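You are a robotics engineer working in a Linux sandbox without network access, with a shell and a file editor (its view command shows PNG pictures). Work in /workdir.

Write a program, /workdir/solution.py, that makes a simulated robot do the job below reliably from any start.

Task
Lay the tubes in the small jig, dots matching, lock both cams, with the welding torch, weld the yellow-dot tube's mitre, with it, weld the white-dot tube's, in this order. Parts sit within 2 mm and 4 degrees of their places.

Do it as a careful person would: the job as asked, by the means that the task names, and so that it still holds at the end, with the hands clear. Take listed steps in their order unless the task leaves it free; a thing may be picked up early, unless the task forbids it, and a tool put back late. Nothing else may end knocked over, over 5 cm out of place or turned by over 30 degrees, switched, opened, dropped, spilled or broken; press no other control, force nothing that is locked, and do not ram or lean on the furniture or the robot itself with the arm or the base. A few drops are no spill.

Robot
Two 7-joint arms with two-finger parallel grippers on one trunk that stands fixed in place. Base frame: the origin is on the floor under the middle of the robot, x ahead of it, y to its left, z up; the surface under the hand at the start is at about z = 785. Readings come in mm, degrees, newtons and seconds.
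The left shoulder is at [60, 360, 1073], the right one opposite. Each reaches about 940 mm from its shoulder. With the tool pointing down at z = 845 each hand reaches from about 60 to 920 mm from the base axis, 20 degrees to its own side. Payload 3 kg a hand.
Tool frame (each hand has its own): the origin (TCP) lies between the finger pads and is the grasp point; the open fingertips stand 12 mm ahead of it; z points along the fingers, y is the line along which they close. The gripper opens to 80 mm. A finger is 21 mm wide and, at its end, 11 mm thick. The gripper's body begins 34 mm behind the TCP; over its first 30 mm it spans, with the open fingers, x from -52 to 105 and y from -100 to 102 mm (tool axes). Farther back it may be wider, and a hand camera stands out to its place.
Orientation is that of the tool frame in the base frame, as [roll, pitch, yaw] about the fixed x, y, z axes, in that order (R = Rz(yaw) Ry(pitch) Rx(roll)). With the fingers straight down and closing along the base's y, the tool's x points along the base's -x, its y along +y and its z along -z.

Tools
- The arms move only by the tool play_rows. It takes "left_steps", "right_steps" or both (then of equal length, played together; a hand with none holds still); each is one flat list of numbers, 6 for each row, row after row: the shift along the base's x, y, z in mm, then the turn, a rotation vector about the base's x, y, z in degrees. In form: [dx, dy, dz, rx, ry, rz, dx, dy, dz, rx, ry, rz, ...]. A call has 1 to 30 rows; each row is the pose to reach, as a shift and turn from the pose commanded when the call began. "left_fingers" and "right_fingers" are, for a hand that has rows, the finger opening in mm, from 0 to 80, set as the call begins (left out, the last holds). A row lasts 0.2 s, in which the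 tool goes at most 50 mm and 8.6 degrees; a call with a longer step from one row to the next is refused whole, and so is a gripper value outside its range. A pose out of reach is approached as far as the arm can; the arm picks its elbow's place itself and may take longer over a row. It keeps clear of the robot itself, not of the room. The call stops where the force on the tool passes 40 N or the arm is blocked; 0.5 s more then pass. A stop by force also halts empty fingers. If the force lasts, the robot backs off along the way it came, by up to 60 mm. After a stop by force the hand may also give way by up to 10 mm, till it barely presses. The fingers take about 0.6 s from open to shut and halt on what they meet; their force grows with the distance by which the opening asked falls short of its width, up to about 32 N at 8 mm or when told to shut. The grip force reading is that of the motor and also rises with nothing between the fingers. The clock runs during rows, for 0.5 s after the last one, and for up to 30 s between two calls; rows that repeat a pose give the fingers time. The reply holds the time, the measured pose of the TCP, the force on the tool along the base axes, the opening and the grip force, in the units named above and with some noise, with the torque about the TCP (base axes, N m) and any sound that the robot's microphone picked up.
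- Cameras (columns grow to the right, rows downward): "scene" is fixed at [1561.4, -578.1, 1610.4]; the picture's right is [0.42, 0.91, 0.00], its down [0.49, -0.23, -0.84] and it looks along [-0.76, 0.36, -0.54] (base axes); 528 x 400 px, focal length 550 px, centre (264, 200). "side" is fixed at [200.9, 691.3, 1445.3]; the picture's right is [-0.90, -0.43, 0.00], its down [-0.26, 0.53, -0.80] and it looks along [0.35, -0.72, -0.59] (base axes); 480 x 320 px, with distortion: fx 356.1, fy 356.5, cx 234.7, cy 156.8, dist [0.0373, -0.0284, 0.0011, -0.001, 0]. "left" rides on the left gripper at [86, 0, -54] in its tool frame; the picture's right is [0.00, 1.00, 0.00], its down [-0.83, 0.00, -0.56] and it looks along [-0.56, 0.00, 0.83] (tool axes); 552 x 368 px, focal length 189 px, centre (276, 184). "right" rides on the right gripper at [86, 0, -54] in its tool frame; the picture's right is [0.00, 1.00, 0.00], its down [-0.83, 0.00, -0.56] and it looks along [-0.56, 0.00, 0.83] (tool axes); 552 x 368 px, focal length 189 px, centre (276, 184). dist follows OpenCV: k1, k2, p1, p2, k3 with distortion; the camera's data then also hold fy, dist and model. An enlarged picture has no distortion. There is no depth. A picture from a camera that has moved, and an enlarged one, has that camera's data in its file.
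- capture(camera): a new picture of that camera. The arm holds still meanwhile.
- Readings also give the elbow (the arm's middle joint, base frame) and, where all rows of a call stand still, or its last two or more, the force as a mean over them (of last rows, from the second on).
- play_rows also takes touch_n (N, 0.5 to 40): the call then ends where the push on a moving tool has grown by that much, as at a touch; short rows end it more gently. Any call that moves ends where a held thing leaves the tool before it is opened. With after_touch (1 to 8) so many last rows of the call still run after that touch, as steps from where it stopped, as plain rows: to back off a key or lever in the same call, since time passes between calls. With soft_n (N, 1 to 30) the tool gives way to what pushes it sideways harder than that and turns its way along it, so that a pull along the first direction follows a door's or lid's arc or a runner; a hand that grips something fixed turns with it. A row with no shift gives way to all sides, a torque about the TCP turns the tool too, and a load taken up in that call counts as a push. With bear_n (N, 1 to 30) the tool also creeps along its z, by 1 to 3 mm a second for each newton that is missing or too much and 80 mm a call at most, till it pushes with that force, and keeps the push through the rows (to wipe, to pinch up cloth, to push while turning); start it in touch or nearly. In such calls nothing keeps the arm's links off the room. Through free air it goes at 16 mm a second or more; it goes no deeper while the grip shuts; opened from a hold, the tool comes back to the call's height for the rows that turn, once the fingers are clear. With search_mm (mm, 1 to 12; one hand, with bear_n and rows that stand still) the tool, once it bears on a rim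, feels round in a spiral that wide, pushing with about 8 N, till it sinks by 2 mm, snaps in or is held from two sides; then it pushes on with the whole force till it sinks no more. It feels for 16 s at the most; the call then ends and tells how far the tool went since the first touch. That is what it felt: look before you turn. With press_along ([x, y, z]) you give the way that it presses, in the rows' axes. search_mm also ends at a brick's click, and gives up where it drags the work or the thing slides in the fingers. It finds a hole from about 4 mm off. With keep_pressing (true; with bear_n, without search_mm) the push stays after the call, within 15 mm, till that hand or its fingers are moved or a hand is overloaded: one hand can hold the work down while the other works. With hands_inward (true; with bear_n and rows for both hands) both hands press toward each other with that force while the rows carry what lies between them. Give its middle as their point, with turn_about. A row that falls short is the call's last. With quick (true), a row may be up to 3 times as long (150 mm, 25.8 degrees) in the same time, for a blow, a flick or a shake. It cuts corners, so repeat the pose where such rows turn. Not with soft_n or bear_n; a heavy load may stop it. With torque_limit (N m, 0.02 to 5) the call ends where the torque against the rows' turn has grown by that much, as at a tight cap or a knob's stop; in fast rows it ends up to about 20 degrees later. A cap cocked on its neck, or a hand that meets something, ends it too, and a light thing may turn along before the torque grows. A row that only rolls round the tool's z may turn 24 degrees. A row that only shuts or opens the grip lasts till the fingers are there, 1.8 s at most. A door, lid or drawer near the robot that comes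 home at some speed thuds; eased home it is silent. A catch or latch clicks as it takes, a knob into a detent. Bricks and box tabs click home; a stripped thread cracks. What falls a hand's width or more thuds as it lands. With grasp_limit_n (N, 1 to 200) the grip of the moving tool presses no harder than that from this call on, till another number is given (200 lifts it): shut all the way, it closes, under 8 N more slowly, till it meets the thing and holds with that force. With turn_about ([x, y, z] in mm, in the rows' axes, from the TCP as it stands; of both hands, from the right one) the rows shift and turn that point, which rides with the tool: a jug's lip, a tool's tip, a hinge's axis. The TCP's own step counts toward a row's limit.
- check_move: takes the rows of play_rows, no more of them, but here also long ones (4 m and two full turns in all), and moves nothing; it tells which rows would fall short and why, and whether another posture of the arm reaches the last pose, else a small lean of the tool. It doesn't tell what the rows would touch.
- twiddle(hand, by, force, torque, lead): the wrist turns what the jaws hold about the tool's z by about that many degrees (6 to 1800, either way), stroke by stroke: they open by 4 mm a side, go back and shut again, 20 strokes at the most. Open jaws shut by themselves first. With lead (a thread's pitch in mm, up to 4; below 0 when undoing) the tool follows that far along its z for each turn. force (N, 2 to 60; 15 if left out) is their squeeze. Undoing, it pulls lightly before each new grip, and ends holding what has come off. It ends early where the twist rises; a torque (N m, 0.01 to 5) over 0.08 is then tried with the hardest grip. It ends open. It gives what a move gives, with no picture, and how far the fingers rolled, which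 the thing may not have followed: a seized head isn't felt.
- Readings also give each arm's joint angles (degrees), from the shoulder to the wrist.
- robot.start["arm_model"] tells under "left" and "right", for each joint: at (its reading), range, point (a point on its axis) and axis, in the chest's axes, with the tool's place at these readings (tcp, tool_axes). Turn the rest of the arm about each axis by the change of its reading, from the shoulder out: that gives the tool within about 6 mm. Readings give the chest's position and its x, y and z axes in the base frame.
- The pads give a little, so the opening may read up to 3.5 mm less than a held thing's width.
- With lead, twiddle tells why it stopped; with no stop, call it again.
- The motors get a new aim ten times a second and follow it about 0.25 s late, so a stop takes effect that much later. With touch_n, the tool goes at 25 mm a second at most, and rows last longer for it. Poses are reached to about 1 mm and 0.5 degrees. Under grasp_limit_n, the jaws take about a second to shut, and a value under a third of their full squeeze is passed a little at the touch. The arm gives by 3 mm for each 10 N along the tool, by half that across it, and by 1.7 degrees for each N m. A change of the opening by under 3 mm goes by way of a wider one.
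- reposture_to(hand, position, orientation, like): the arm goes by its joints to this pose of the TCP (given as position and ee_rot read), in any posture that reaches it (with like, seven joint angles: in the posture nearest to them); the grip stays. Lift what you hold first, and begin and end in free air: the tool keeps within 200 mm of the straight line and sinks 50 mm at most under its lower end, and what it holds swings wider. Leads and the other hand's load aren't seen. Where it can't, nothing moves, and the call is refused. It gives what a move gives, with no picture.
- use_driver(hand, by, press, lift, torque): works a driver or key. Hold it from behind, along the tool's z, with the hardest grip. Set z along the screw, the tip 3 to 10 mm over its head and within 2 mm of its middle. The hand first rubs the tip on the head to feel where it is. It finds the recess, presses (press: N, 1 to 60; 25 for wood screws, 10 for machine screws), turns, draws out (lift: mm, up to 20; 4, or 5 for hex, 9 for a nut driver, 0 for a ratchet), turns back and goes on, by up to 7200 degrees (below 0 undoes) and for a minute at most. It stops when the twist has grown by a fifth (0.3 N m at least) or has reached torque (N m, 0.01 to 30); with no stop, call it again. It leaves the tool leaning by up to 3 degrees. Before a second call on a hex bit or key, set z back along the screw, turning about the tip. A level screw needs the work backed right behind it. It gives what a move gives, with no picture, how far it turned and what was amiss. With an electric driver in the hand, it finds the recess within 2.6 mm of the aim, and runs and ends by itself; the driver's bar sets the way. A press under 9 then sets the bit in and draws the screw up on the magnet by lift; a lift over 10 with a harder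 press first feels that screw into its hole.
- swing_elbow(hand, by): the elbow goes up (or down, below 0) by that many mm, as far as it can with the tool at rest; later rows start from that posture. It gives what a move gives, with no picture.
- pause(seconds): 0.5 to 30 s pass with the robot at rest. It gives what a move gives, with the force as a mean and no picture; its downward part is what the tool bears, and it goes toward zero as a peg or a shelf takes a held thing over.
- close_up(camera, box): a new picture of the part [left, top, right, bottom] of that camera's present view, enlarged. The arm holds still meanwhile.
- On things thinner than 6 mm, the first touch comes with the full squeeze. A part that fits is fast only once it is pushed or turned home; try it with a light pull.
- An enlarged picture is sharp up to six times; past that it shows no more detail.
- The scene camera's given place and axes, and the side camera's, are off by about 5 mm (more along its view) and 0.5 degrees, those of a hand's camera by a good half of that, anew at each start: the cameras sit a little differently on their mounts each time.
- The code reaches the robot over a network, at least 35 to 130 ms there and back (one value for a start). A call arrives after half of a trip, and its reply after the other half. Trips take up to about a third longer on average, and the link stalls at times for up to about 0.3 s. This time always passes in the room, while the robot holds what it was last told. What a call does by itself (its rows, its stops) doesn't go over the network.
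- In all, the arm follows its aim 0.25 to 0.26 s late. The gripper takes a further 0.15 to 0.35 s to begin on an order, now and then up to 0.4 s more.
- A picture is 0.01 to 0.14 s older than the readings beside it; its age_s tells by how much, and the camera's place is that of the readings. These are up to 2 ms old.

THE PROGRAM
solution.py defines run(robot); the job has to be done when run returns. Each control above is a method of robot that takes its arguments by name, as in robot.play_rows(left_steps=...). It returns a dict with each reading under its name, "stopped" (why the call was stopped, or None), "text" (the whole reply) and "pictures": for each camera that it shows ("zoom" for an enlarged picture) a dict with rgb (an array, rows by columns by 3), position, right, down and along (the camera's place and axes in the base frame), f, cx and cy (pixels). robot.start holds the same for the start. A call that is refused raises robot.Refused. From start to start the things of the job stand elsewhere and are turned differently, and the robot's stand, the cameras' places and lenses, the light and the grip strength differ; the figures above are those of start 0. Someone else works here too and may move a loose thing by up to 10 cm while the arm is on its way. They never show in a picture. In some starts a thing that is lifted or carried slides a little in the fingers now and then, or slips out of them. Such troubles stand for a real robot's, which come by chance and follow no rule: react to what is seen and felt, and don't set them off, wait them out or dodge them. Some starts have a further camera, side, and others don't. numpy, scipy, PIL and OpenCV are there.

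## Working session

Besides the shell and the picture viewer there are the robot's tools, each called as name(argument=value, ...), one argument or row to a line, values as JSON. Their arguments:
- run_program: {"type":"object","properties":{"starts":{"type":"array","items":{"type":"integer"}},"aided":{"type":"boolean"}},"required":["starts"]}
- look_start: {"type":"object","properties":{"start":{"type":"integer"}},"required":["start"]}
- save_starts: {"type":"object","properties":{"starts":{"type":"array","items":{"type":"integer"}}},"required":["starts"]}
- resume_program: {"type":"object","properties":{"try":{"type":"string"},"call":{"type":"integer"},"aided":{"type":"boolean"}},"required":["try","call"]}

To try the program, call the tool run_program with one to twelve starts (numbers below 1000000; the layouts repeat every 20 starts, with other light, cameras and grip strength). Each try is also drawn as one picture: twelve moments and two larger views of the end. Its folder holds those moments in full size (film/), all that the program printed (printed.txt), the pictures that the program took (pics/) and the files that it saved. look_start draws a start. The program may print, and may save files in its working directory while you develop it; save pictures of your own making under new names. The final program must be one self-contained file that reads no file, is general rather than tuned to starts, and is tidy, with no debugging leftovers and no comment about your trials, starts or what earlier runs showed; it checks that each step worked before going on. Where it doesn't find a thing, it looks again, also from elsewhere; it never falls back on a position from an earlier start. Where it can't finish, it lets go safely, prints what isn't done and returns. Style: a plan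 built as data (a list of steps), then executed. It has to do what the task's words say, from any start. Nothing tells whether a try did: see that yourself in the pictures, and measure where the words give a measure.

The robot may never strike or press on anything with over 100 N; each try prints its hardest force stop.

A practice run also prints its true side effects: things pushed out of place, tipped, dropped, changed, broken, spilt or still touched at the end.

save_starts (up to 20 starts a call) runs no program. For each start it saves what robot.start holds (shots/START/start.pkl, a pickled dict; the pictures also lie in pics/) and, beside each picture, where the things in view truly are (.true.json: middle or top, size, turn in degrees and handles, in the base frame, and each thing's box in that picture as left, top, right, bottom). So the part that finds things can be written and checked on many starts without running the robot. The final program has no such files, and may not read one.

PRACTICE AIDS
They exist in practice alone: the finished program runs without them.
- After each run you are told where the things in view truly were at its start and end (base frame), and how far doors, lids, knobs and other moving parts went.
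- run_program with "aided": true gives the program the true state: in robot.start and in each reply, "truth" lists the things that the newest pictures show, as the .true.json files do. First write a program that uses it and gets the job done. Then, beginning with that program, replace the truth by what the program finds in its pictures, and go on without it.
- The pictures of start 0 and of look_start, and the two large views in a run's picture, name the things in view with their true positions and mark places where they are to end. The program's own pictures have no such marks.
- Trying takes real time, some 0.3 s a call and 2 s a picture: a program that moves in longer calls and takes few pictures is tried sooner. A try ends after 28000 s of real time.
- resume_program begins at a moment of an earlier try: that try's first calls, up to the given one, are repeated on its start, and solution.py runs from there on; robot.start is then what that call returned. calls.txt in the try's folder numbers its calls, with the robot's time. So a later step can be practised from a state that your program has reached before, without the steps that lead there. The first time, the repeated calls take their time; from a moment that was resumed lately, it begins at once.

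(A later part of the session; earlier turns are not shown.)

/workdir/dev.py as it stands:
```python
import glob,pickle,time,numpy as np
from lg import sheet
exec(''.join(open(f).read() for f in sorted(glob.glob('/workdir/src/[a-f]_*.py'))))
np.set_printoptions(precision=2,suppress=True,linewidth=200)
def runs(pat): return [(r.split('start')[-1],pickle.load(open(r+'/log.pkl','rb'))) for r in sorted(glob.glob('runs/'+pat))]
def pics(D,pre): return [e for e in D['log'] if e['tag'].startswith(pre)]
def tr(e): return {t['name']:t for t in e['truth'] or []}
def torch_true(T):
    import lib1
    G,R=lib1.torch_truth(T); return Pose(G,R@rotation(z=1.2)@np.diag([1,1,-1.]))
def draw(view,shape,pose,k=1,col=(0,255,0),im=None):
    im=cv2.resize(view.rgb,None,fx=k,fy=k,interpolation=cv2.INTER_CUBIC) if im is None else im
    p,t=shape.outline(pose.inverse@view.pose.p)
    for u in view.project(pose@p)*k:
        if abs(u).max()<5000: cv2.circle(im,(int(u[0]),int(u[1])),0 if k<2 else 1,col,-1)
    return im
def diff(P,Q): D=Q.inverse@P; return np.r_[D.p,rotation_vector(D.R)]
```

```bash
cd /workdir && ls -la && wc -l src/*.py hook.py dev.py && cat build.sh && cat src/a_core.py src/b_dots.py src/c_shapes.py
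```

```text
total 228
drwxr-xr-x  9 agent agent  4096 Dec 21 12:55 .
drwxr-xr-x 22 root  root   4096 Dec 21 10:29 ..
-rwxr-xr-x  1 agent agent   124 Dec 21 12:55 build.sh
-rw-r--r--  1 agent agent  4843 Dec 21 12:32 d1.py
-rw-r--r--  1 agent agent   980 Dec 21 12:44 dev.py
-rw-r--r--  1 agent agent  3655 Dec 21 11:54 e4.py
-rw-r--r--  1 agent agent  2290 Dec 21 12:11 e6.py
-rw-r--r--  1 agent agent  3458 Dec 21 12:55 hook.py
-rw-r--r--  1 agent agent  2233 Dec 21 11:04 kin.py
-rw-r--r--  1 agent agent   704 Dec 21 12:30 lg.py
-rw-r--r--  1 agent agent  3897 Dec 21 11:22 lib1.py
-rw-r--r--  1 agent agent 47558 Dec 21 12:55 main.py
-rw-r--r--  1 agent agent   431 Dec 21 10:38 mont.py
drwxr-xr-x  2 agent agent  4096 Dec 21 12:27 old
drwxr-xr-x  2 agent agent  4096 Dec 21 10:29 pics
drwxr-xr-x 42 agent agent  4096 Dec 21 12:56 runs
drwxr-xr-x 42 agent agent  4096 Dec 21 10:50 shots
-rw-r--r--  1 agent agent 51016 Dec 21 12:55 solution.py
drwxr-xr-x  2 agent agent  4096 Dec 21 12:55 src
-rw-r--r--  1 agent agent  6510 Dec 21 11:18 stage1.py
drwxr-xr-x  3 agent agent  4096 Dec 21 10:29 start0
-rw-r--r--  1 agent agent  1881 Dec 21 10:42 survey.py
-rw-r--r--  1 agent agent   787 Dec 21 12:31 t1.py
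-rw-r--r--  1 agent agent   733 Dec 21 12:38 t2.py
-rw-r--r--  1 agent agent  1205 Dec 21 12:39 t3.py
-rw-r--r--  1 agent agent   277 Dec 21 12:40 t4.py
-rw-r--r--  1 agent agent   195 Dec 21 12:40 t5.py
-rw-r--r--  1 agent agent   644 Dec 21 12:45 t6.py
-rw-r--r--  1 agent agent   998 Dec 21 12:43 t7.py
-rw-r--r--  1 agent agent   727 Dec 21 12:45 t8.py
-rw-r--r--  1 agent agent   232 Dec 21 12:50 t9.py
drwxr-xr-x  2 agent agent  4096 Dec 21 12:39 v
  100 src/a_core.py
  123 src/b_dots.py
   81 src/c_shapes.py
   44 src/d_parts.py
   81 src/e_torch.py
   47 src/f_jig.py
  172 src/g_arms.py
  394 src/h_job.py
   66 hook.py
   17 dev.py
 1125 total
#!/bin/bash
cd /workdir; cat src/[a-h]_*.py > main.py; cat main.py hook.py "$@" > solution.py; python3 -c "import solution"
import cv2
import numpy as np
from scipy.optimize import least_squares
from scipy.spatial.transform import Rotation


# ---------------------------------------------------------------- geometry

def rotation(x=0.0, y=0.0, z=0.0):
    """Matrix of a rotation vector given in degrees."""
    return Rotation.from_rotvec([x, y, z], degrees=True).as_matrix()


def rotation_vector(matrix):
    return Rotation.from_matrix(matrix).as_rotvec(degrees=True)


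def norm(vector):
    return float(np.linalg.norm(vector))


def unit(vectors):
    vectors = np.asarray(vectors, float)
    return vectors / np.maximum(np.linalg.norm(vectors, axis=-1, keepdims=True), 1e-9)


def wrap(angle):
    return (angle + 180.0) % 360.0 - 180.0


def bearing(vector):
    return float(np.degrees(np.arctan2(vector[1], vector[0])))


class Pose:
    """A rigid frame; `pose @ other` chains frames or maps points."""

    def __init__(self, p=(0.0, 0.0, 0.0), R=None):
        self.p = np.array(p, float)
        self.R = np.eye(3) if R is None else R

    def __matmul__(self, other):
        if isinstance(other, Pose):
            return Pose(self.p + self.R @ other.p, self.R @ other.R)
        return np.asarray(other, float) @ self.R.T + self.p

    @property
    def inverse(self):
        return Pose(-self.R.T @ self.p, self.R.T)

    @property
    def yaw(self):
        return bearing(self.R[:, 0])

    def shifted(self, vector):
        return Pose(self.p + vector, self.R)

    def raised(self, dz):
        return self.shifted([0.0, 0.0, dz])

    def at_height(self, z):
        return self.raised(z - self.p[2])

    def gap_to(self, other):
        """Distance in mm and angle in degrees to another pose."""
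        return norm(other.p - self.p), norm(rotation_vector(other.R @ self.R.T))


DOWN = np.diag([-1.0, 1.0, -1.0])
CAMERA_IN_TOOL = np.array([86.0, 0.0, -54.0])
CAMERA_PITCH = 34.0


# ---------------------------------------------------------------- pictures

class View:
    """A picture with its camera, corrected by `mount`: shift, turn and focal error."""

    def __init__(self, picture, mount=np.zeros(7)):
        self.picture = picture
        self.rgb = picture['rgb']
        stated = Pose(picture['position'], np.c_[picture['right'], picture['down'], picture['along']])
        self.pose = stated @ Pose(mount[:3], rotation(*mount[3:6]))
        self.f = picture['f'] * (1.0 + mount[6] / 100.0)
        self.centre = np.array([picture['cx'], picture['cy']])

    def project(self, points):
        local = (np.asarray(points, float) - self.pose.p) @ self.pose.R
        return local[..., :2] / np.maximum(local[..., 2:], 1e-3) * self.f + self.centre

    def rays(self, pixels):
        flat = (np.asarray(pixels, float) - self.centre) / self.f
        return unit(np.concatenate([flat, np.ones_like(flat[..., :1])], -1) @ self.pose.R.T)

    def sample(self, image, points):
        """Values of an image of this view at 3-D points; zero outside the picture."""
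        pixels = (self.project(points) - 0.5).astype(np.float32)
        grid = pixels.reshape(-1, pixels.shape[-2], 2)
        values = cv2.remap(image, grid, None, cv2.INTER_LINEAR)
        return values.reshape(pixels.shape[:-1] + image.shape[2:])


def plane_grid(centre, half_x, half_y, step):
    """Points of a level patch; rows run along x and columns along y."""
    xs = np.arange(-half_x, half_x + step / 2, step)
    ys = np.arange(-half_y, half_y + step / 2, step)
    return np.stack(np.meshgrid(xs, ys, [0.0], indexing='ij'), -1)[:, :, 0] + centre


def tint(rgb, colour):
    """How strongly each pixel has the colour of a paint dot."""
    r, g, b = np.moveaxis(rgb.astype(np.float32), -1, 0)
    if colour == 'red':
        return r - np.maximum(g, b)
    if colour == 'yellow':
        return np.minimum(r, g) - b
    return 2 * np.minimum(np.minimum(r, g), b) - np.maximum(np.maximum(r, g), b)


DOT_RADIUS = 7.0
DOT_CONTRAST = 45.0


def dot_map(view, colour, grid, step):
    """From 0 to 1: how much each place of a level grid stands out from all sides like a dot."""
    patch = tint(view.sample(view.rgb, grid), colour)
    ring = np.radians(np.arange(0, 360, 45))

    def around(radius):
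        shifts = np.c_[np.cos(ring), np.sin(ring)] * radius / step
        return [cv2.warpAffine(patch, np.float32([[1, 0, dx], [0, 1, dy]]), patch.shape[::-1],
                               borderValue=255) for dx, dy in shifts]

    patch = cv2.GaussianBlur(patch, (0, 0), 1.0 / step)
    inner, outer = np.sort(around(DOT_RADIUS - 3), 0), np.sort(around(DOT_RADIUS + 3), 0)
    return np.clip((inner[1] - outer[-2]) / DOT_CONTRAST, 0, 1)


def dot_centre(view, colour, guess, reach=8.0):
    """Middle of a whole, round dot near `guess`, at that height; None if there is none."""
    step = 0.5
    grid = plane_grid(guess, reach + 12, reach + 12, step)
    strength = cv2.GaussianBlur(dot_map(view, colour, grid, step), (0, 0), 1.5 / step)
    strength[np.linalg.norm(grid - guess, axis=-1) > reach] = 0
    peak = np.unravel_index(strength.argmax(), strength.shape)
    if strength[peak] < 0.15:
        return None
    centre, angles = grid[peak], np.radians(np.arange(0, 360, 10))
    spokes = np.c_[np.cos(angles), np.sin(angles), 0 * angles]
    radii = np.arange(3.0, 11.01, 0.25)
    image = cv2.GaussianBlur(tint(view.rgb, colour), (0, 0), 0.6)
    for _ in range(3):
        profiles = view.sample(image, centre + spokes[:, None] * radii[:, None])
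        fall = np.maximum(profiles[:, :-1] - profiles[:, 1:], 0) ** 3 + 1e-6
        rim = fall @ (radii[1:] - 0.125) / fall.sum(1)
        circle = least_squares(lambda c: spokes[:, :2] @ c[:2] + c[2] - rim, [0, 0, DOT_RADIUS],
                               loss='cauchy', f_scale=0.3)
        centre = centre + [*circle.x[:2], 0]
    round_enough = np.mean(np.abs(circle.fun) < 0.6) > 0.8 and abs(circle.x[2] - DOT_RADIUS) < 1.0
    return centre if round_enough else None


# ---------------------------------------------------------------- the jig

# The jig's frame: the origin is the inner red dot on the plate's top, y points to the cams.
TABLE_Z = 785.0
PLATE_THICKNESS = 10.0
PAINT = 0.6
JIG_DOTS = [('red', (0.0, 0.0, PAINT)), ('red', (0.0, -22.6, PAINT)),
            ('yellow', (-67.9, 76.0, PAINT)), ('yellow', (-91.6, 68.0, PAINT)),
            ('white', (67.9, 76.0, PAINT)), ('white', (91.6, 68.0, PAINT))]


def search_jig(view, centre, half_x, half_y):
    """Rough pose of the jig, from the pattern of its six dots; None if it isn't seen."""
    step = 2.0
    grid = plane_grid([centre[0], centre[1], TABLE_Z + PLATE_THICKNESS], half_x, half_y, step)
    maps = {colour: cv2.GaussianBlur(cv2.dilate(dot_map(view, colour, grid, step), None), (0, 0), 1)
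            for colour in ('red', 'yellow', 'white')}
    best, found = 2.4, None
    for yaw in np.arange(-30, 31, 1.5):
        votes = 0
        for colour, place in JIG_DOTS:
            dx, dy, _ = rotation(z=yaw) @ place / step
            votes = votes + cv2.warpAffine(maps[colour], np.float32([[1, 0, -dy], [0, 1, -dx]]),
                                           grid.shape[1::-1])
        if votes.max() > best:
            best = votes.max()
            found = Pose(grid[np.unravel_index(votes.argmax(), votes.shape)], rotation(z=yaw))
    return found


def calibrate(pictures, jig):
    """Fit a hand camera's mount and the jig's pose to the dots in several pictures.

    Returns (mount, jig), or None if too few dots were seen or they disagree."""
    def unpack(x):
        return x[:7], Pose(x[7:10], rotation(z=x[10]))

    def misfit(x, sightings):
        mount, pose = unpack(x)
        views = [View(picture, mount) for picture in pictures]
        errors = [(views[i].project(pose @ place) - pixel) / 0.25 for i, place, pixel in sightings]
        expected = np.r_[mount / [3, 3, 4, 0.4, 0.4, 0.4, 0.5], (x[9] - TABLE_Z - PLATE_THICKNESS) / 2]
        return np.concatenate(errors + [expected])

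    x = np.r_[np.zeros(7), jig.p, jig.yaw]
    for reach in (12.0, 4.0):
        mount, jig = unpack(x)
        sightings = []
        for i, picture in enumerate(pictures):
            view = View(picture, mount)
            for colour, place in JIG_DOTS:
                seen = dot_centre(view, colour, jig @ place, reach)
                if seen is not None:
                    sightings.append((i, place, view.project(seen)))
        if len(sightings) < 3 * len(pictures):
            return None
        fit = least_squares(misfit, x, args=(sightings,), loss='soft_l1')
        x = fit.x
    DBG.update(n=len(sightings), fun=fit.fun, s=sightings)
    return unpack(x) if np.median(np.abs(fit.fun)) < 2.0 else None
DBG={}


# ---------------------------------------------------------------- shapes and their outlines

class Prism:
    """A convex outline, listed anticlockwise, raised to a height; the origin is its middle."""

    def __init__(self, corners, height, dot=False):
        corners = np.array(corners, float)
        spans = np.roll(corners, -1, 0) - corners
        sides = np.c_[unit(spans[:, ::-1] * [1, -1]), np.zeros(len(spans))]
        up = np.array([0.0, 0.0, 1.0])
        edges = []
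        for i, (corner, span) in enumerate(zip(corners, spans)):
            start, span = np.r_[corner, height / 2], np.r_[span, 0.0]
            edges += [(start, span, sides[i], up), (start - height * up, span, sides[i], -up),
                      (start, -height * up, sides[i], sides[i - 1])]
        rows = []
        for start, span, face, other in edges:
            count = int(min(norm(span) / 2.5, 24))
            rows += [(start + span * (k + 1) / (count + 1), unit(span), face, other) for k in range(count)]
        for angle in range(0, 360, 15) if dot else ():
            spoke, tangent, _ = rotation(z=angle).T
            rows.append((DOT_RADIUS * spoke + (height / 2 + PAINT) * up, tangent, up, up))
        self.points, self.tangents, self.faces, self.others = np.moveaxis(np.array(rows), 1, 0)

    def outline(self, eye):
        """Points and directions of the edges that show from `eye`."""
        sight = unit(eye - self.points)
        shown = np.maximum((sight * self.faces).sum(1), (sight * self.others).sum(1)) > 0.05
        return self.points[shown], self.tangents[shown]


class Edges:
    """The edges in a view, for telling how well a shape at some pose lies on them."""

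    def __init__(self, view, blur):
        self.view = view
        shade = cv2.GaussianBlur(np.log(view.rgb.astype(np.float32) + 25), (0, 0), blur)
        gx, gy = (cv2.Sobel(shade, -1, *order, scale=blur / 8) for order in ((1, 0), (0, 1)))
        self.tensor = np.dstack([(gx * gx).mean(2), (gx * gy).mean(2), (gy * gy).mean(2)])

    def strengths(self, points, tangents):
        """From 0 to 1: how clear an edge runs through each point in the given direction."""
        tx, ty = np.moveaxis(unit(self.view.project(points + tangents) - self.view.project(points)), -1, 0)
        xx, xy, yy = np.moveaxis(self.view.sample(self.tensor, points), -1, 0)
        along = xx * tx * tx + 2 * xy * tx * ty + yy * ty * ty
        across = np.sqrt(np.maximum(xx + yy - 5 * along, 0))
        return across / (across + 0.04)



def matches(edges, shape, pose, moves):
    """How well the shape lies on the edges after each move (shift and turn in its own frame)."""
    turns = pose.R @ Rotation.from_rotvec(moves[:, 3:], degrees=True).as_matrix()
    turns, places = turns.transpose(0, 2, 1), (pose @ moves[:, :3])[:, None]
    total = 0.0
    for one in edges:
        points, tangents = shape.outline(pose.inverse @ one.view.pose.p)
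        total = total + one.strengths(points @ turns + places, tangents @ turns).mean(1)
    return total / len(edges)


def match(edges, shape, pose):
    return float(matches(edges, shape, pose, np.zeros((1, 6)))[0])


def fit(edges, shape, pose, spread, about=(0.0, 0.0, 0.0), rounds=10, count=160):
    """The best pose near `pose`, and its match, by a narrowing random search.

    `spread` gives the likely shifts and turns in the shape's frame; the turns go round `about`."""
    rng = np.random.default_rng(0)
    root, about = np.diag(np.array(spread, float)), np.array(about)
    for _ in range(rounds):
        tries = rng.normal(size=(count, len(root))) @ root * (np.arange(count) > 0)[:, None]
        moves = tries.copy()
        moves[:, :3] += about - Rotation.from_rotvec(tries[:, 3:], degrees=True).apply(about)
        best = np.argsort(-matches(edges, shape, pose, moves))[:count // 10]
        pose = pose @ Pose(moves[best[0], :3], rotation(*moves[best[0], 3:]))
        root = np.linalg.qr(np.vstack([0.35 * root, 0.8 * (tries[best] - tries[best[0]]) / np.sqrt(len(best))]))[1]
    return pose, match(edges, shape, pose)
```

```bash
cd /workdir && cat src/d_parts.py src/e_torch.py src/f_jig.py src/g_arms.py
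```

```text
# ---------------------------------------------------------------- the three parts

SECTION = 25.0


class Part:
    """A mitred square tube: x runs along it, z out of its dotted face; `seat` is in the jig's frame."""

    def __init__(self, name, colour, corners, seat):
        self.name, self.colour, self.seat = name, colour, seat
        self.shape = Prism(corners, SECTION, dot=True)


BAR = Part('red-dot bar', 'red', [(-80, -12.5), (80, -12.5), (55, 12.5), (-55, 12.5)],
           Pose([0, 0, 12.5]))
YELLOW = Part('yellow-dot tube', 'yellow', [(-70, -12.5), (70, -12.5), (45, 12.5), (-70, 12.5)],
              Pose([-67.5, 57.5, 12.5], rotation(z=-90)))
WHITE = Part('white-dot tube', 'white', [(-70, -12.5), (45, -12.5), (70, 12.5), (-70, 12.5)],
             Pose([67.5, 57.5, 12.5], rotation(z=-90)))
DOT_IN_PART = np.array([0.0, 0.0, SECTION / 2 + PAINT])


def peaks(strength, count, spacing):
    """Indices of the highest separate peaks of a map."""
    tops = np.argwhere((strength == cv2.dilate(strength, np.ones((spacing, spacing)))) & (strength > 0))
    return sorted(map(tuple, tops), key=lambda index: -strength[index])[:count]


def search_part(views, part, centre, half_x, half_y):
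    """Pose and match of a part that lies on the table with its dot up."""
    step = 2.0
    grid = plane_grid([centre[0], centre[1], TABLE_Z + SECTION + PAINT], half_x, half_y, step)
    dots = cv2.GaussianBlur(sum(dot_map(view, part.colour, grid, step) for view in views), (0, 0), 1.5)
    edges = [Edges(view, 1.2) for view in views]
    found = []
    for index in peaks(dots, 4, 9):
        turns = [Pose(grid[index] - DOT_IN_PART, rotation(z=yaw)) for yaw in range(0, 360, 3)]
        rough = max(turns, key=lambda pose: match(edges, part.shape, pose))
        for pose in (rough, rough @ Pose(R=rotation(z=180))):
            found.append(fit(edges, part.shape, pose, (1.5, 1.5, 0, 0, 0, 1.5), rounds=6, count=80))
    DBG['found']=found
    return max(found, key=lambda item: item[1], default=(None, 0.0))


# ---------------------------------------------------------------- the torch

class Rods:
    """Round bodies, each a chain of (x, y, radius) in the plane z = 0, with rims that show as edges."""

    def __init__(self, chains, rims=(), spacing=3.0):
        rows = []
        for chain in chains:
            for start, end in zip(np.array(chain[:-1]), np.array(chain[1:])):
                length = norm(end[:2] - start[:2])
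                count = max(1, round(length / spacing))
                rows += [np.r_[start + (end - start) * (k + 0.5) / count, (end - start) / length]
                         for k in range(count)]
        x, y, self.radii, dx, dy, self.tapers = np.array(rows).T
        self.centres, self.axes = np.c_[x, y, 0 * x], np.c_[dx, dy, 0 * x]
        rows = []
        for (x, y, radius), facing in rims:
            axis = np.r_[facing, 0.0]
            for angle in range(0, 360, 20):
                spoke = rotation(*(unit(axis) * angle))[:, 2]
                rows.append(([x, y, 0] + radius * spoke, np.cross(unit(axis), spoke), spoke, axis))
        self.rims = np.moveaxis(np.array(rows), 1, 0)

    def outline(self, eye):
        """Points and directions of the silhouette and the rims as they show from `eye`."""
        sight = eye - self.centres
        side = np.cross(self.axes, sight)
        offside = np.linalg.norm(side, axis=1, keepdims=True)
        toward = np.cross(side, self.axes) / offside
        lean = np.clip((self.radii + self.tapers * (sight * self.axes).sum(1))[:, None] / offside, -1, 1)
        normals = [lean * toward + sign * np.sqrt(1 - lean ** 2) * side / offside for sign in (1, -1)]
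        points, tangents, spokes, ends = self.rims
        sight = unit(eye - points)
        shown = np.maximum((sight * spokes).sum(1), (sight * ends).sum(1)) > 0.1
        return (np.vstack([self.centres + n * self.radii[:, None] for n in normals] + [points[shown]]),
                np.vstack([self.axes + n * self.tapers[:, None] for n in normals] + [tangents[shown]]))


# The torch's frame: the origin is the handle's middle, x points to the cable, y to the trigger.
BEND = 50.0
NOZZLE_AXIS = rotation(z=-BEND) @ [-1.0, 0.0, 0.0]
WIRE_TIP = np.array([-251.5, 81.0, 0.0])
HANDLE_RADIUS = 18.5


def on_nozzle(behind_tip, radius):
    return (*(WIRE_TIP - behind_tip * NOZZLE_AXIS)[:2], radius)


HANDLE_RODS = [[(-85, 0, 10.5), (-76, 0, 16), (-45, 0, 18), (-25, 0, 16.3), (45, 0, 16.6), (62, 0, 18)],
               [(-62, 26, 4.3), (-16, 26, 4.3)], [(-97, 0, 9.3), (-85, 0, 9.3)]]
HANDLE_RIMS = [((-97, 0, 9.3), (-1, 0)), ((-85, 0, 9.5), (1e-3, 0)), ((-14, 26, 3.5), (1, 0))]
NECK_ROD = ([(-98, 0, 6.8)]
            + [(-166 - 38 * np.sin(a), 38 - 38 * np.cos(a), 6.8) for a in np.radians(np.arange(0, 51, 10))]
            + [on_nozzle(65, 6.8)])
NOZZLE_ROD = [on_nozzle(58, 9.5), on_nozzle(22, 9.5), on_nozzle(6, 7)]
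NOZZLE_RIMS = [(on_nozzle(6, 7), NOZZLE_AXIS[:2])]
HANDLE = Rods(HANDLE_RODS, HANDLE_RIMS)
TORCH = Rods(HANDLE_RODS + [NECK_ROD, NOZZLE_ROD], HANDLE_RIMS + NOZZLE_RIMS)
NOZZLE = Rods([NOZZLE_ROD], NOZZLE_RIMS, spacing=1.5)
TRIGGER_MIDDLE = np.array([-40.0, 25.0, 0.0])


def search_torch(views, centre, half_x, half_y):
    """Pose and match of the torch lying on the table, found by way of its red trigger."""
    step = 2.0
    grid = plane_grid([centre[0], centre[1], TABLE_Z + HANDLE_RADIUS], half_x, half_y, step)
    red = sum(tint(view.sample(view.rgb, grid), 'red') for view in views)
    red = np.maximum(cv2.GaussianBlur(red, (0, 0), 1) - cv2.GaussianBlur(red, (0, 0), 6) - 8, 0)
    coarse, fine = ([Edges(view, blur) for view in views] for blur in (1.8, 1.0))
    found = []
    for index in peaks(cv2.GaussianBlur(red, (0, 0), 6), 8, 15):
        turns = [Pose(grid[index], rotation(z=yaw) @ rotation(x=side)) @ Pose(-TRIGGER_MIDDLE)
                 for yaw in range(0, 360, 3) for side in (0, 180)]
        for pose in sorted(turns, key=lambda pose: -match(coarse, TORCH, pose))[:2]:
            found.append(fit(coarse, TORCH, pose, (7, 4, 0, 0, 0, 3), rounds=6))
    found = [fit(fine, TORCH, pose, (3, 1.5, 0, 2, 0.3, 1)) for pose, _ in sorted(found, key=lambda item: -item[1])[:3]]
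    DBG['found']=found
    return max(found, key=lambda item: item[1], default=(None, 0.0))


# ---------------------------------------------------------------- cams and cable

class Cam:
    """A cam lever; its angle is 0 when open and 90 when locked."""

    def __init__(self, colour, side):
        self.colour, self.side = colour, side

    def knob(self, angle):
        """Pose of the knob's middle in the jig's frame."""
        lever = Pose([67.5 * self.side, 147.5, 34.5], rotation(z=-angle * self.side))
        return lever @ Pose([-45.0 * self.side, 0, 0])


YELLOW_CAM, WHITE_CAM = Cam('yellow', -1), Cam('white', 1)
KNOB = Prism([rotation(z=angle)[:2, 0] * 9 for angle in range(0, 360, 45)], 19.0)


def cam_angle(view, jig, cam):
    """The lever's angle and how clearly its knob shows there."""
    angles, image = np.arange(-10.0, 105.0), tint(view.rgb, cam.colour)
    spokes = np.array([rotation(z=angle)[0] for angle in range(0, 360, 15)])
    tops = np.array([(jig @ cam.knob(angle)).p + [0, 0, 9.5] for angle in angles])[:, None]
    edges = Edges(view, 1.5)
    rim = edges.strengths(tops + 9 * spokes, np.cross(spokes, [0, 0, 1.0]) + 0 * tops).mean(1)
    paint = view.sample(image, tops + 6 * spokes).mean(1)
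    clearness = rim * paint / max(paint.max(), 1.0)
    return angles[clearness.argmax()], clearness.max()


def cable_across(view, jig):
    """From 0 to 1: how clearly a long dark band of the cable's width lies over the jig's plate."""
    shade = cv2.GaussianBlur(np.log(view.rgb.astype(np.float32).mean(2) + 10), (0, 0), 0.7)
    clearest = 0.0
    for yaw in range(0, 180, 5):
        grid = jig @ Pose([0, 85, 30], rotation(z=yaw)) @ plane_grid([0, 0, 0], 190, 190, 1.5)
        patch = cv2.blur(view.sample(shade, grid), (1, 7))
        rise = np.roll(patch, -1, 1) - np.roll(patch, 1, 1)
        sides = [cv2.dilate(np.roll(sign * rise, -5 * sign, 1), np.ones((1, 3))) for sign in (1, -1)]
        uneven = cv2.dilate(np.abs(np.roll(patch, -2, 0) - np.roll(patch, 2, 0)), np.ones((1, 5)))
        band = cv2.blur(np.clip((np.minimum(*sides) - 2 * uneven) / 0.15, 0, 1), (1, 50))
        local = jig.inverse @ grid
        on_plate = (np.abs(local[..., 0]) < 90) & (np.abs(local[..., 1] - 70) < 100)
        clearest = max(clearest, band[on_plate].max())
    return clearest


# ---------------------------------------------------------------- the arms

class Setback(Exception):
    """A step could not be done."""


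MAX_ROWS = 30
CLEAR_Z = TABLE_Z + 120.0


def viewpoint(target, distance, yaw, slant):
    """Tool pose whose camera sees `target` above the fingers, `slant` degrees off the vertical."""
    R = rotation(z=yaw) @ rotation(y=CAMERA_PITCH - slant - 15) @ DOWN
    sight = rotation(z=yaw) @ rotation(y=-slant) @ [0.0, 0.0, -1.0]
    return Pose(target - distance * sight - R @ CAMERA_IN_TOOL, R)


class Rig:
    """The robot and its latest readings."""

    def __init__(self, robot):
        self.robot, self.readings = robot, robot.start
        self.left, self.right = Hand(self, 'left'), Hand(self, 'right')

    def play(self, paths, **options):
        """Run one call along {hand: poses}; False if it was stopped."""
        for hand, poses in paths.items():
            now = hand.pose
            rows = [np.r_[pose.p - now.p, rotation_vector(pose.R @ now.R.T)] for pose in poses]
            options[hand.side + '_steps'] = np.concatenate(rows).tolist()
        self.readings = self.robot.play_rows(**options)
        return not self.readings['stopped']


class Hand:
    """One arm with its gripper and camera."""

    def __init__(self, rig, side):
        self.rig, self.side, self.sign = rig, side, 1 if side == 'left' else -1
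        self.shoulder = np.array(rig.readings['chest position']) + [60.0, 360.0 * self.sign, 0.0]
        self.mount = np.zeros(7)

    def reading(self, name):
        return self.rig.readings[f'{self.side}_{name}']

    @property
    def pose(self):
        turn = Rotation.from_euler('xyz', self.reading('ee_rot'), degrees=True)
        return Pose(self.reading('position'), turn.as_matrix())

    @property
    def gap(self):
        return self.reading('finger_gap')

    def azimuth(self, point):
        return bearing(point - self.shoulder)

    def wrist_roll(self, pose):
        """About what the last joint reads at a pose, within the turn that it can make."""
        return wrap(self.sign * (bearing(pose.R[:, 1]) - 90 - self.azimuth(pose.p)) + 45) - 45

    def spare_reach(self, pose):
        """How far, in mm, the arm is from being stretched at a pose."""
        wrist = pose.p - 207.0 * pose.R[:, 2] - self.shoulder
        along = wrist @ pose.R[:, 2]
        return 719.0 - np.hypot(along, norm(wrist - along * pose.R[:, 2]) - 88.0)

    def route(self, goals, speed, turn):
        """Rows through the goals, easing into each, the way round that the wrist allows."""
        start, rows = self.pose, []
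        joint = self.reading('joint angles')[6]
        roll = joint + wrap(self.wrist_roll(start) - joint)
        for goal in goals:
            spin = wrap(bearing(goal.R[:, 1]) - bearing(start.R[:, 1]))
            roll += self.sign * (spin - self.azimuth(goal.p) + self.azimuth(start.p))
            if abs(spin) > 30:
                unwind = 360 * round((self.wrist_roll(goal) - roll) / 360)
                roll, spin = roll + unwind, spin + self.sign * unwind
            tilt = rotation_vector(rotation(z=-spin) @ goal.R @ start.R.T)
            count = int(1.5 * max(norm(goal.p - start.p) / speed, (abs(spin) + norm(tilt)) / turn)) + 1
            for t in np.arange(1, count + 1) / count:
                s = t * t * (3 - 2 * t)
                rows.append(Pose(start.p + s * (goal.p - start.p),
                                 rotation(z=s * spin) @ rotation(*(s * tilt)) @ start.R))
            start = goal
        return rows

    def follow(self, rows, fingers=None, **options):
        """Play any number of rows; False if they were stopped or the arm fell well short."""
        if fingers is not None:
            options[self.side + '_fingers'] = fingers
        calls = -(-len(rows) // MAX_ROWS)
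        size = -(-len(rows) // calls)
        for first in range(0, len(rows), size):
            chunk = rows[first:first + size]
            distance, angle = self.pose.gap_to(chunk[0])
            if distance > 49 or angle > 8.5:
                chunk = (self.route(chunk[:1], 45, 8) + chunk[1:])[:MAX_ROWS]
            if not self.rig.play({self: chunk}, **options) or not self.is_at(chunk[-1], 15, 8):
                return False
        return True

    def is_at(self, pose, distance, angle):
        return all(np.less(self.pose.gap_to(pose), (distance, angle)))

    def move(self, *goals, speed=45.0, turn=8.0, exact=False, **options):
        """Go through the goals in straight lines; False if the hand didn't get there."""
        arrived = self.follow(self.route(goals, speed, turn) + [goals[-1]], **options)
        for _ in range(2 if exact else 0):
            if arrived and not self.is_at(goals[-1], 0.4, 0.2):
                arrived = self.follow([goals[-1]] * 2, **options)
        return arrived

    def feel_toward(self, goal, force, step=3.0):
        """Go slowly toward a pose till something is touched; returns the distance left."""
        start = self.pose
        count = int(norm(goal.p - start.p) / step) + 1
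        self.follow([Pose(start.p + (goal.p - start.p) * (k + 1) / count, goal.R) for k in range(count)],
                    touch_n=force)
        return norm(goal.p - self.pose.p)

    def set_fingers(self, opening):
        self.follow([self.pose] * 4, fingers=opening)

    def travel(self, goal, **options):
        """Take the empty hand to a pose, passing over what stands on the table."""
        start = self.pose
        stops = [pose.at_height(CLEAR_Z) for pose in (start, goal) if pose.p[2] < CLEAR_Z - 5]
        arrived = self.move(*stops, goal, **options)
        if self.rig.readings['stopped']:
            raise Setback(f'the {self.side} arm met something on its way')
        return arrived

    def straighten(self, goal):
        """Reach a pose high up by way of the joints, with the elbow on top; False if refused."""
        self.move(self.pose.at_height(max(self.pose.p[2], goal.p[2])))
        like = [-self.sign * self.azimuth(goal.p), 20, 0, 110, 0, 55, self.wrist_roll(goal)]
        try:
            self.rig.readings = self.rig.robot.reposture_to(
                hand=self.side, position=goal.p.tolist(), like=like,
                orientation=Rotation.from_matrix(goal.R).as_euler('xyz', degrees=True).tolist())
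        except self.rig.robot.Refused:
            return False
        return True

    def untwist(self):
        """Bring the shoulder back to its plain posture if it has wound up."""
        if abs(self.reading('joint angles')[2]) > 60:
            self.straighten(self.pose.at_height(max(self.pose.p[2], CLEAR_Z + 100)))

    def picture(self, around=None, radius=0.0):
        """A view from rest: the whole picture, or enlarged to a ball round a point."""
        self.rig.readings = self.rig.robot.pause(seconds=0.5)
        if around is None:
            return View(self.rig.robot.capture(camera=self.side)['pictures'][self.side], self.mount)
        camera = self.pose @ Pose(CAMERA_IN_TOOL, rotation(y=-CAMERA_PITCH) @ rotation(z=90))
        ball = camera.inverse @ (around + radius * np.vstack([np.eye(3), -np.eye(3)]))
        pixels = np.clip(ball[:, :2] / np.maximum(ball[:, 2:], 1) * 189.3 + [276, 184], 0, [552, 368])
        if np.ptp(pixels, axis=0).min() < 20:
            return self.picture()
        box = np.r_[pixels.min(0), pixels.max(0)].astype(int).tolist()
        return View(self.rig.robot.close_up(camera=self.side, box=box)['pictures']['zoom'], self.mount)

    def look(self, target, distance, yaw, slant, radius=None):
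        """Go to a viewpoint, drawn in if it is out of reach, and take a picture."""
        goal = viewpoint(target, distance, yaw, slant)
        while self.spare_reach(goal) < 20:
            goal = goal.shifted(10 * unit(self.shoulder - goal.p))
        self.travel(goal)
        return self.picture(target, radius) if radius else self.picture()
```

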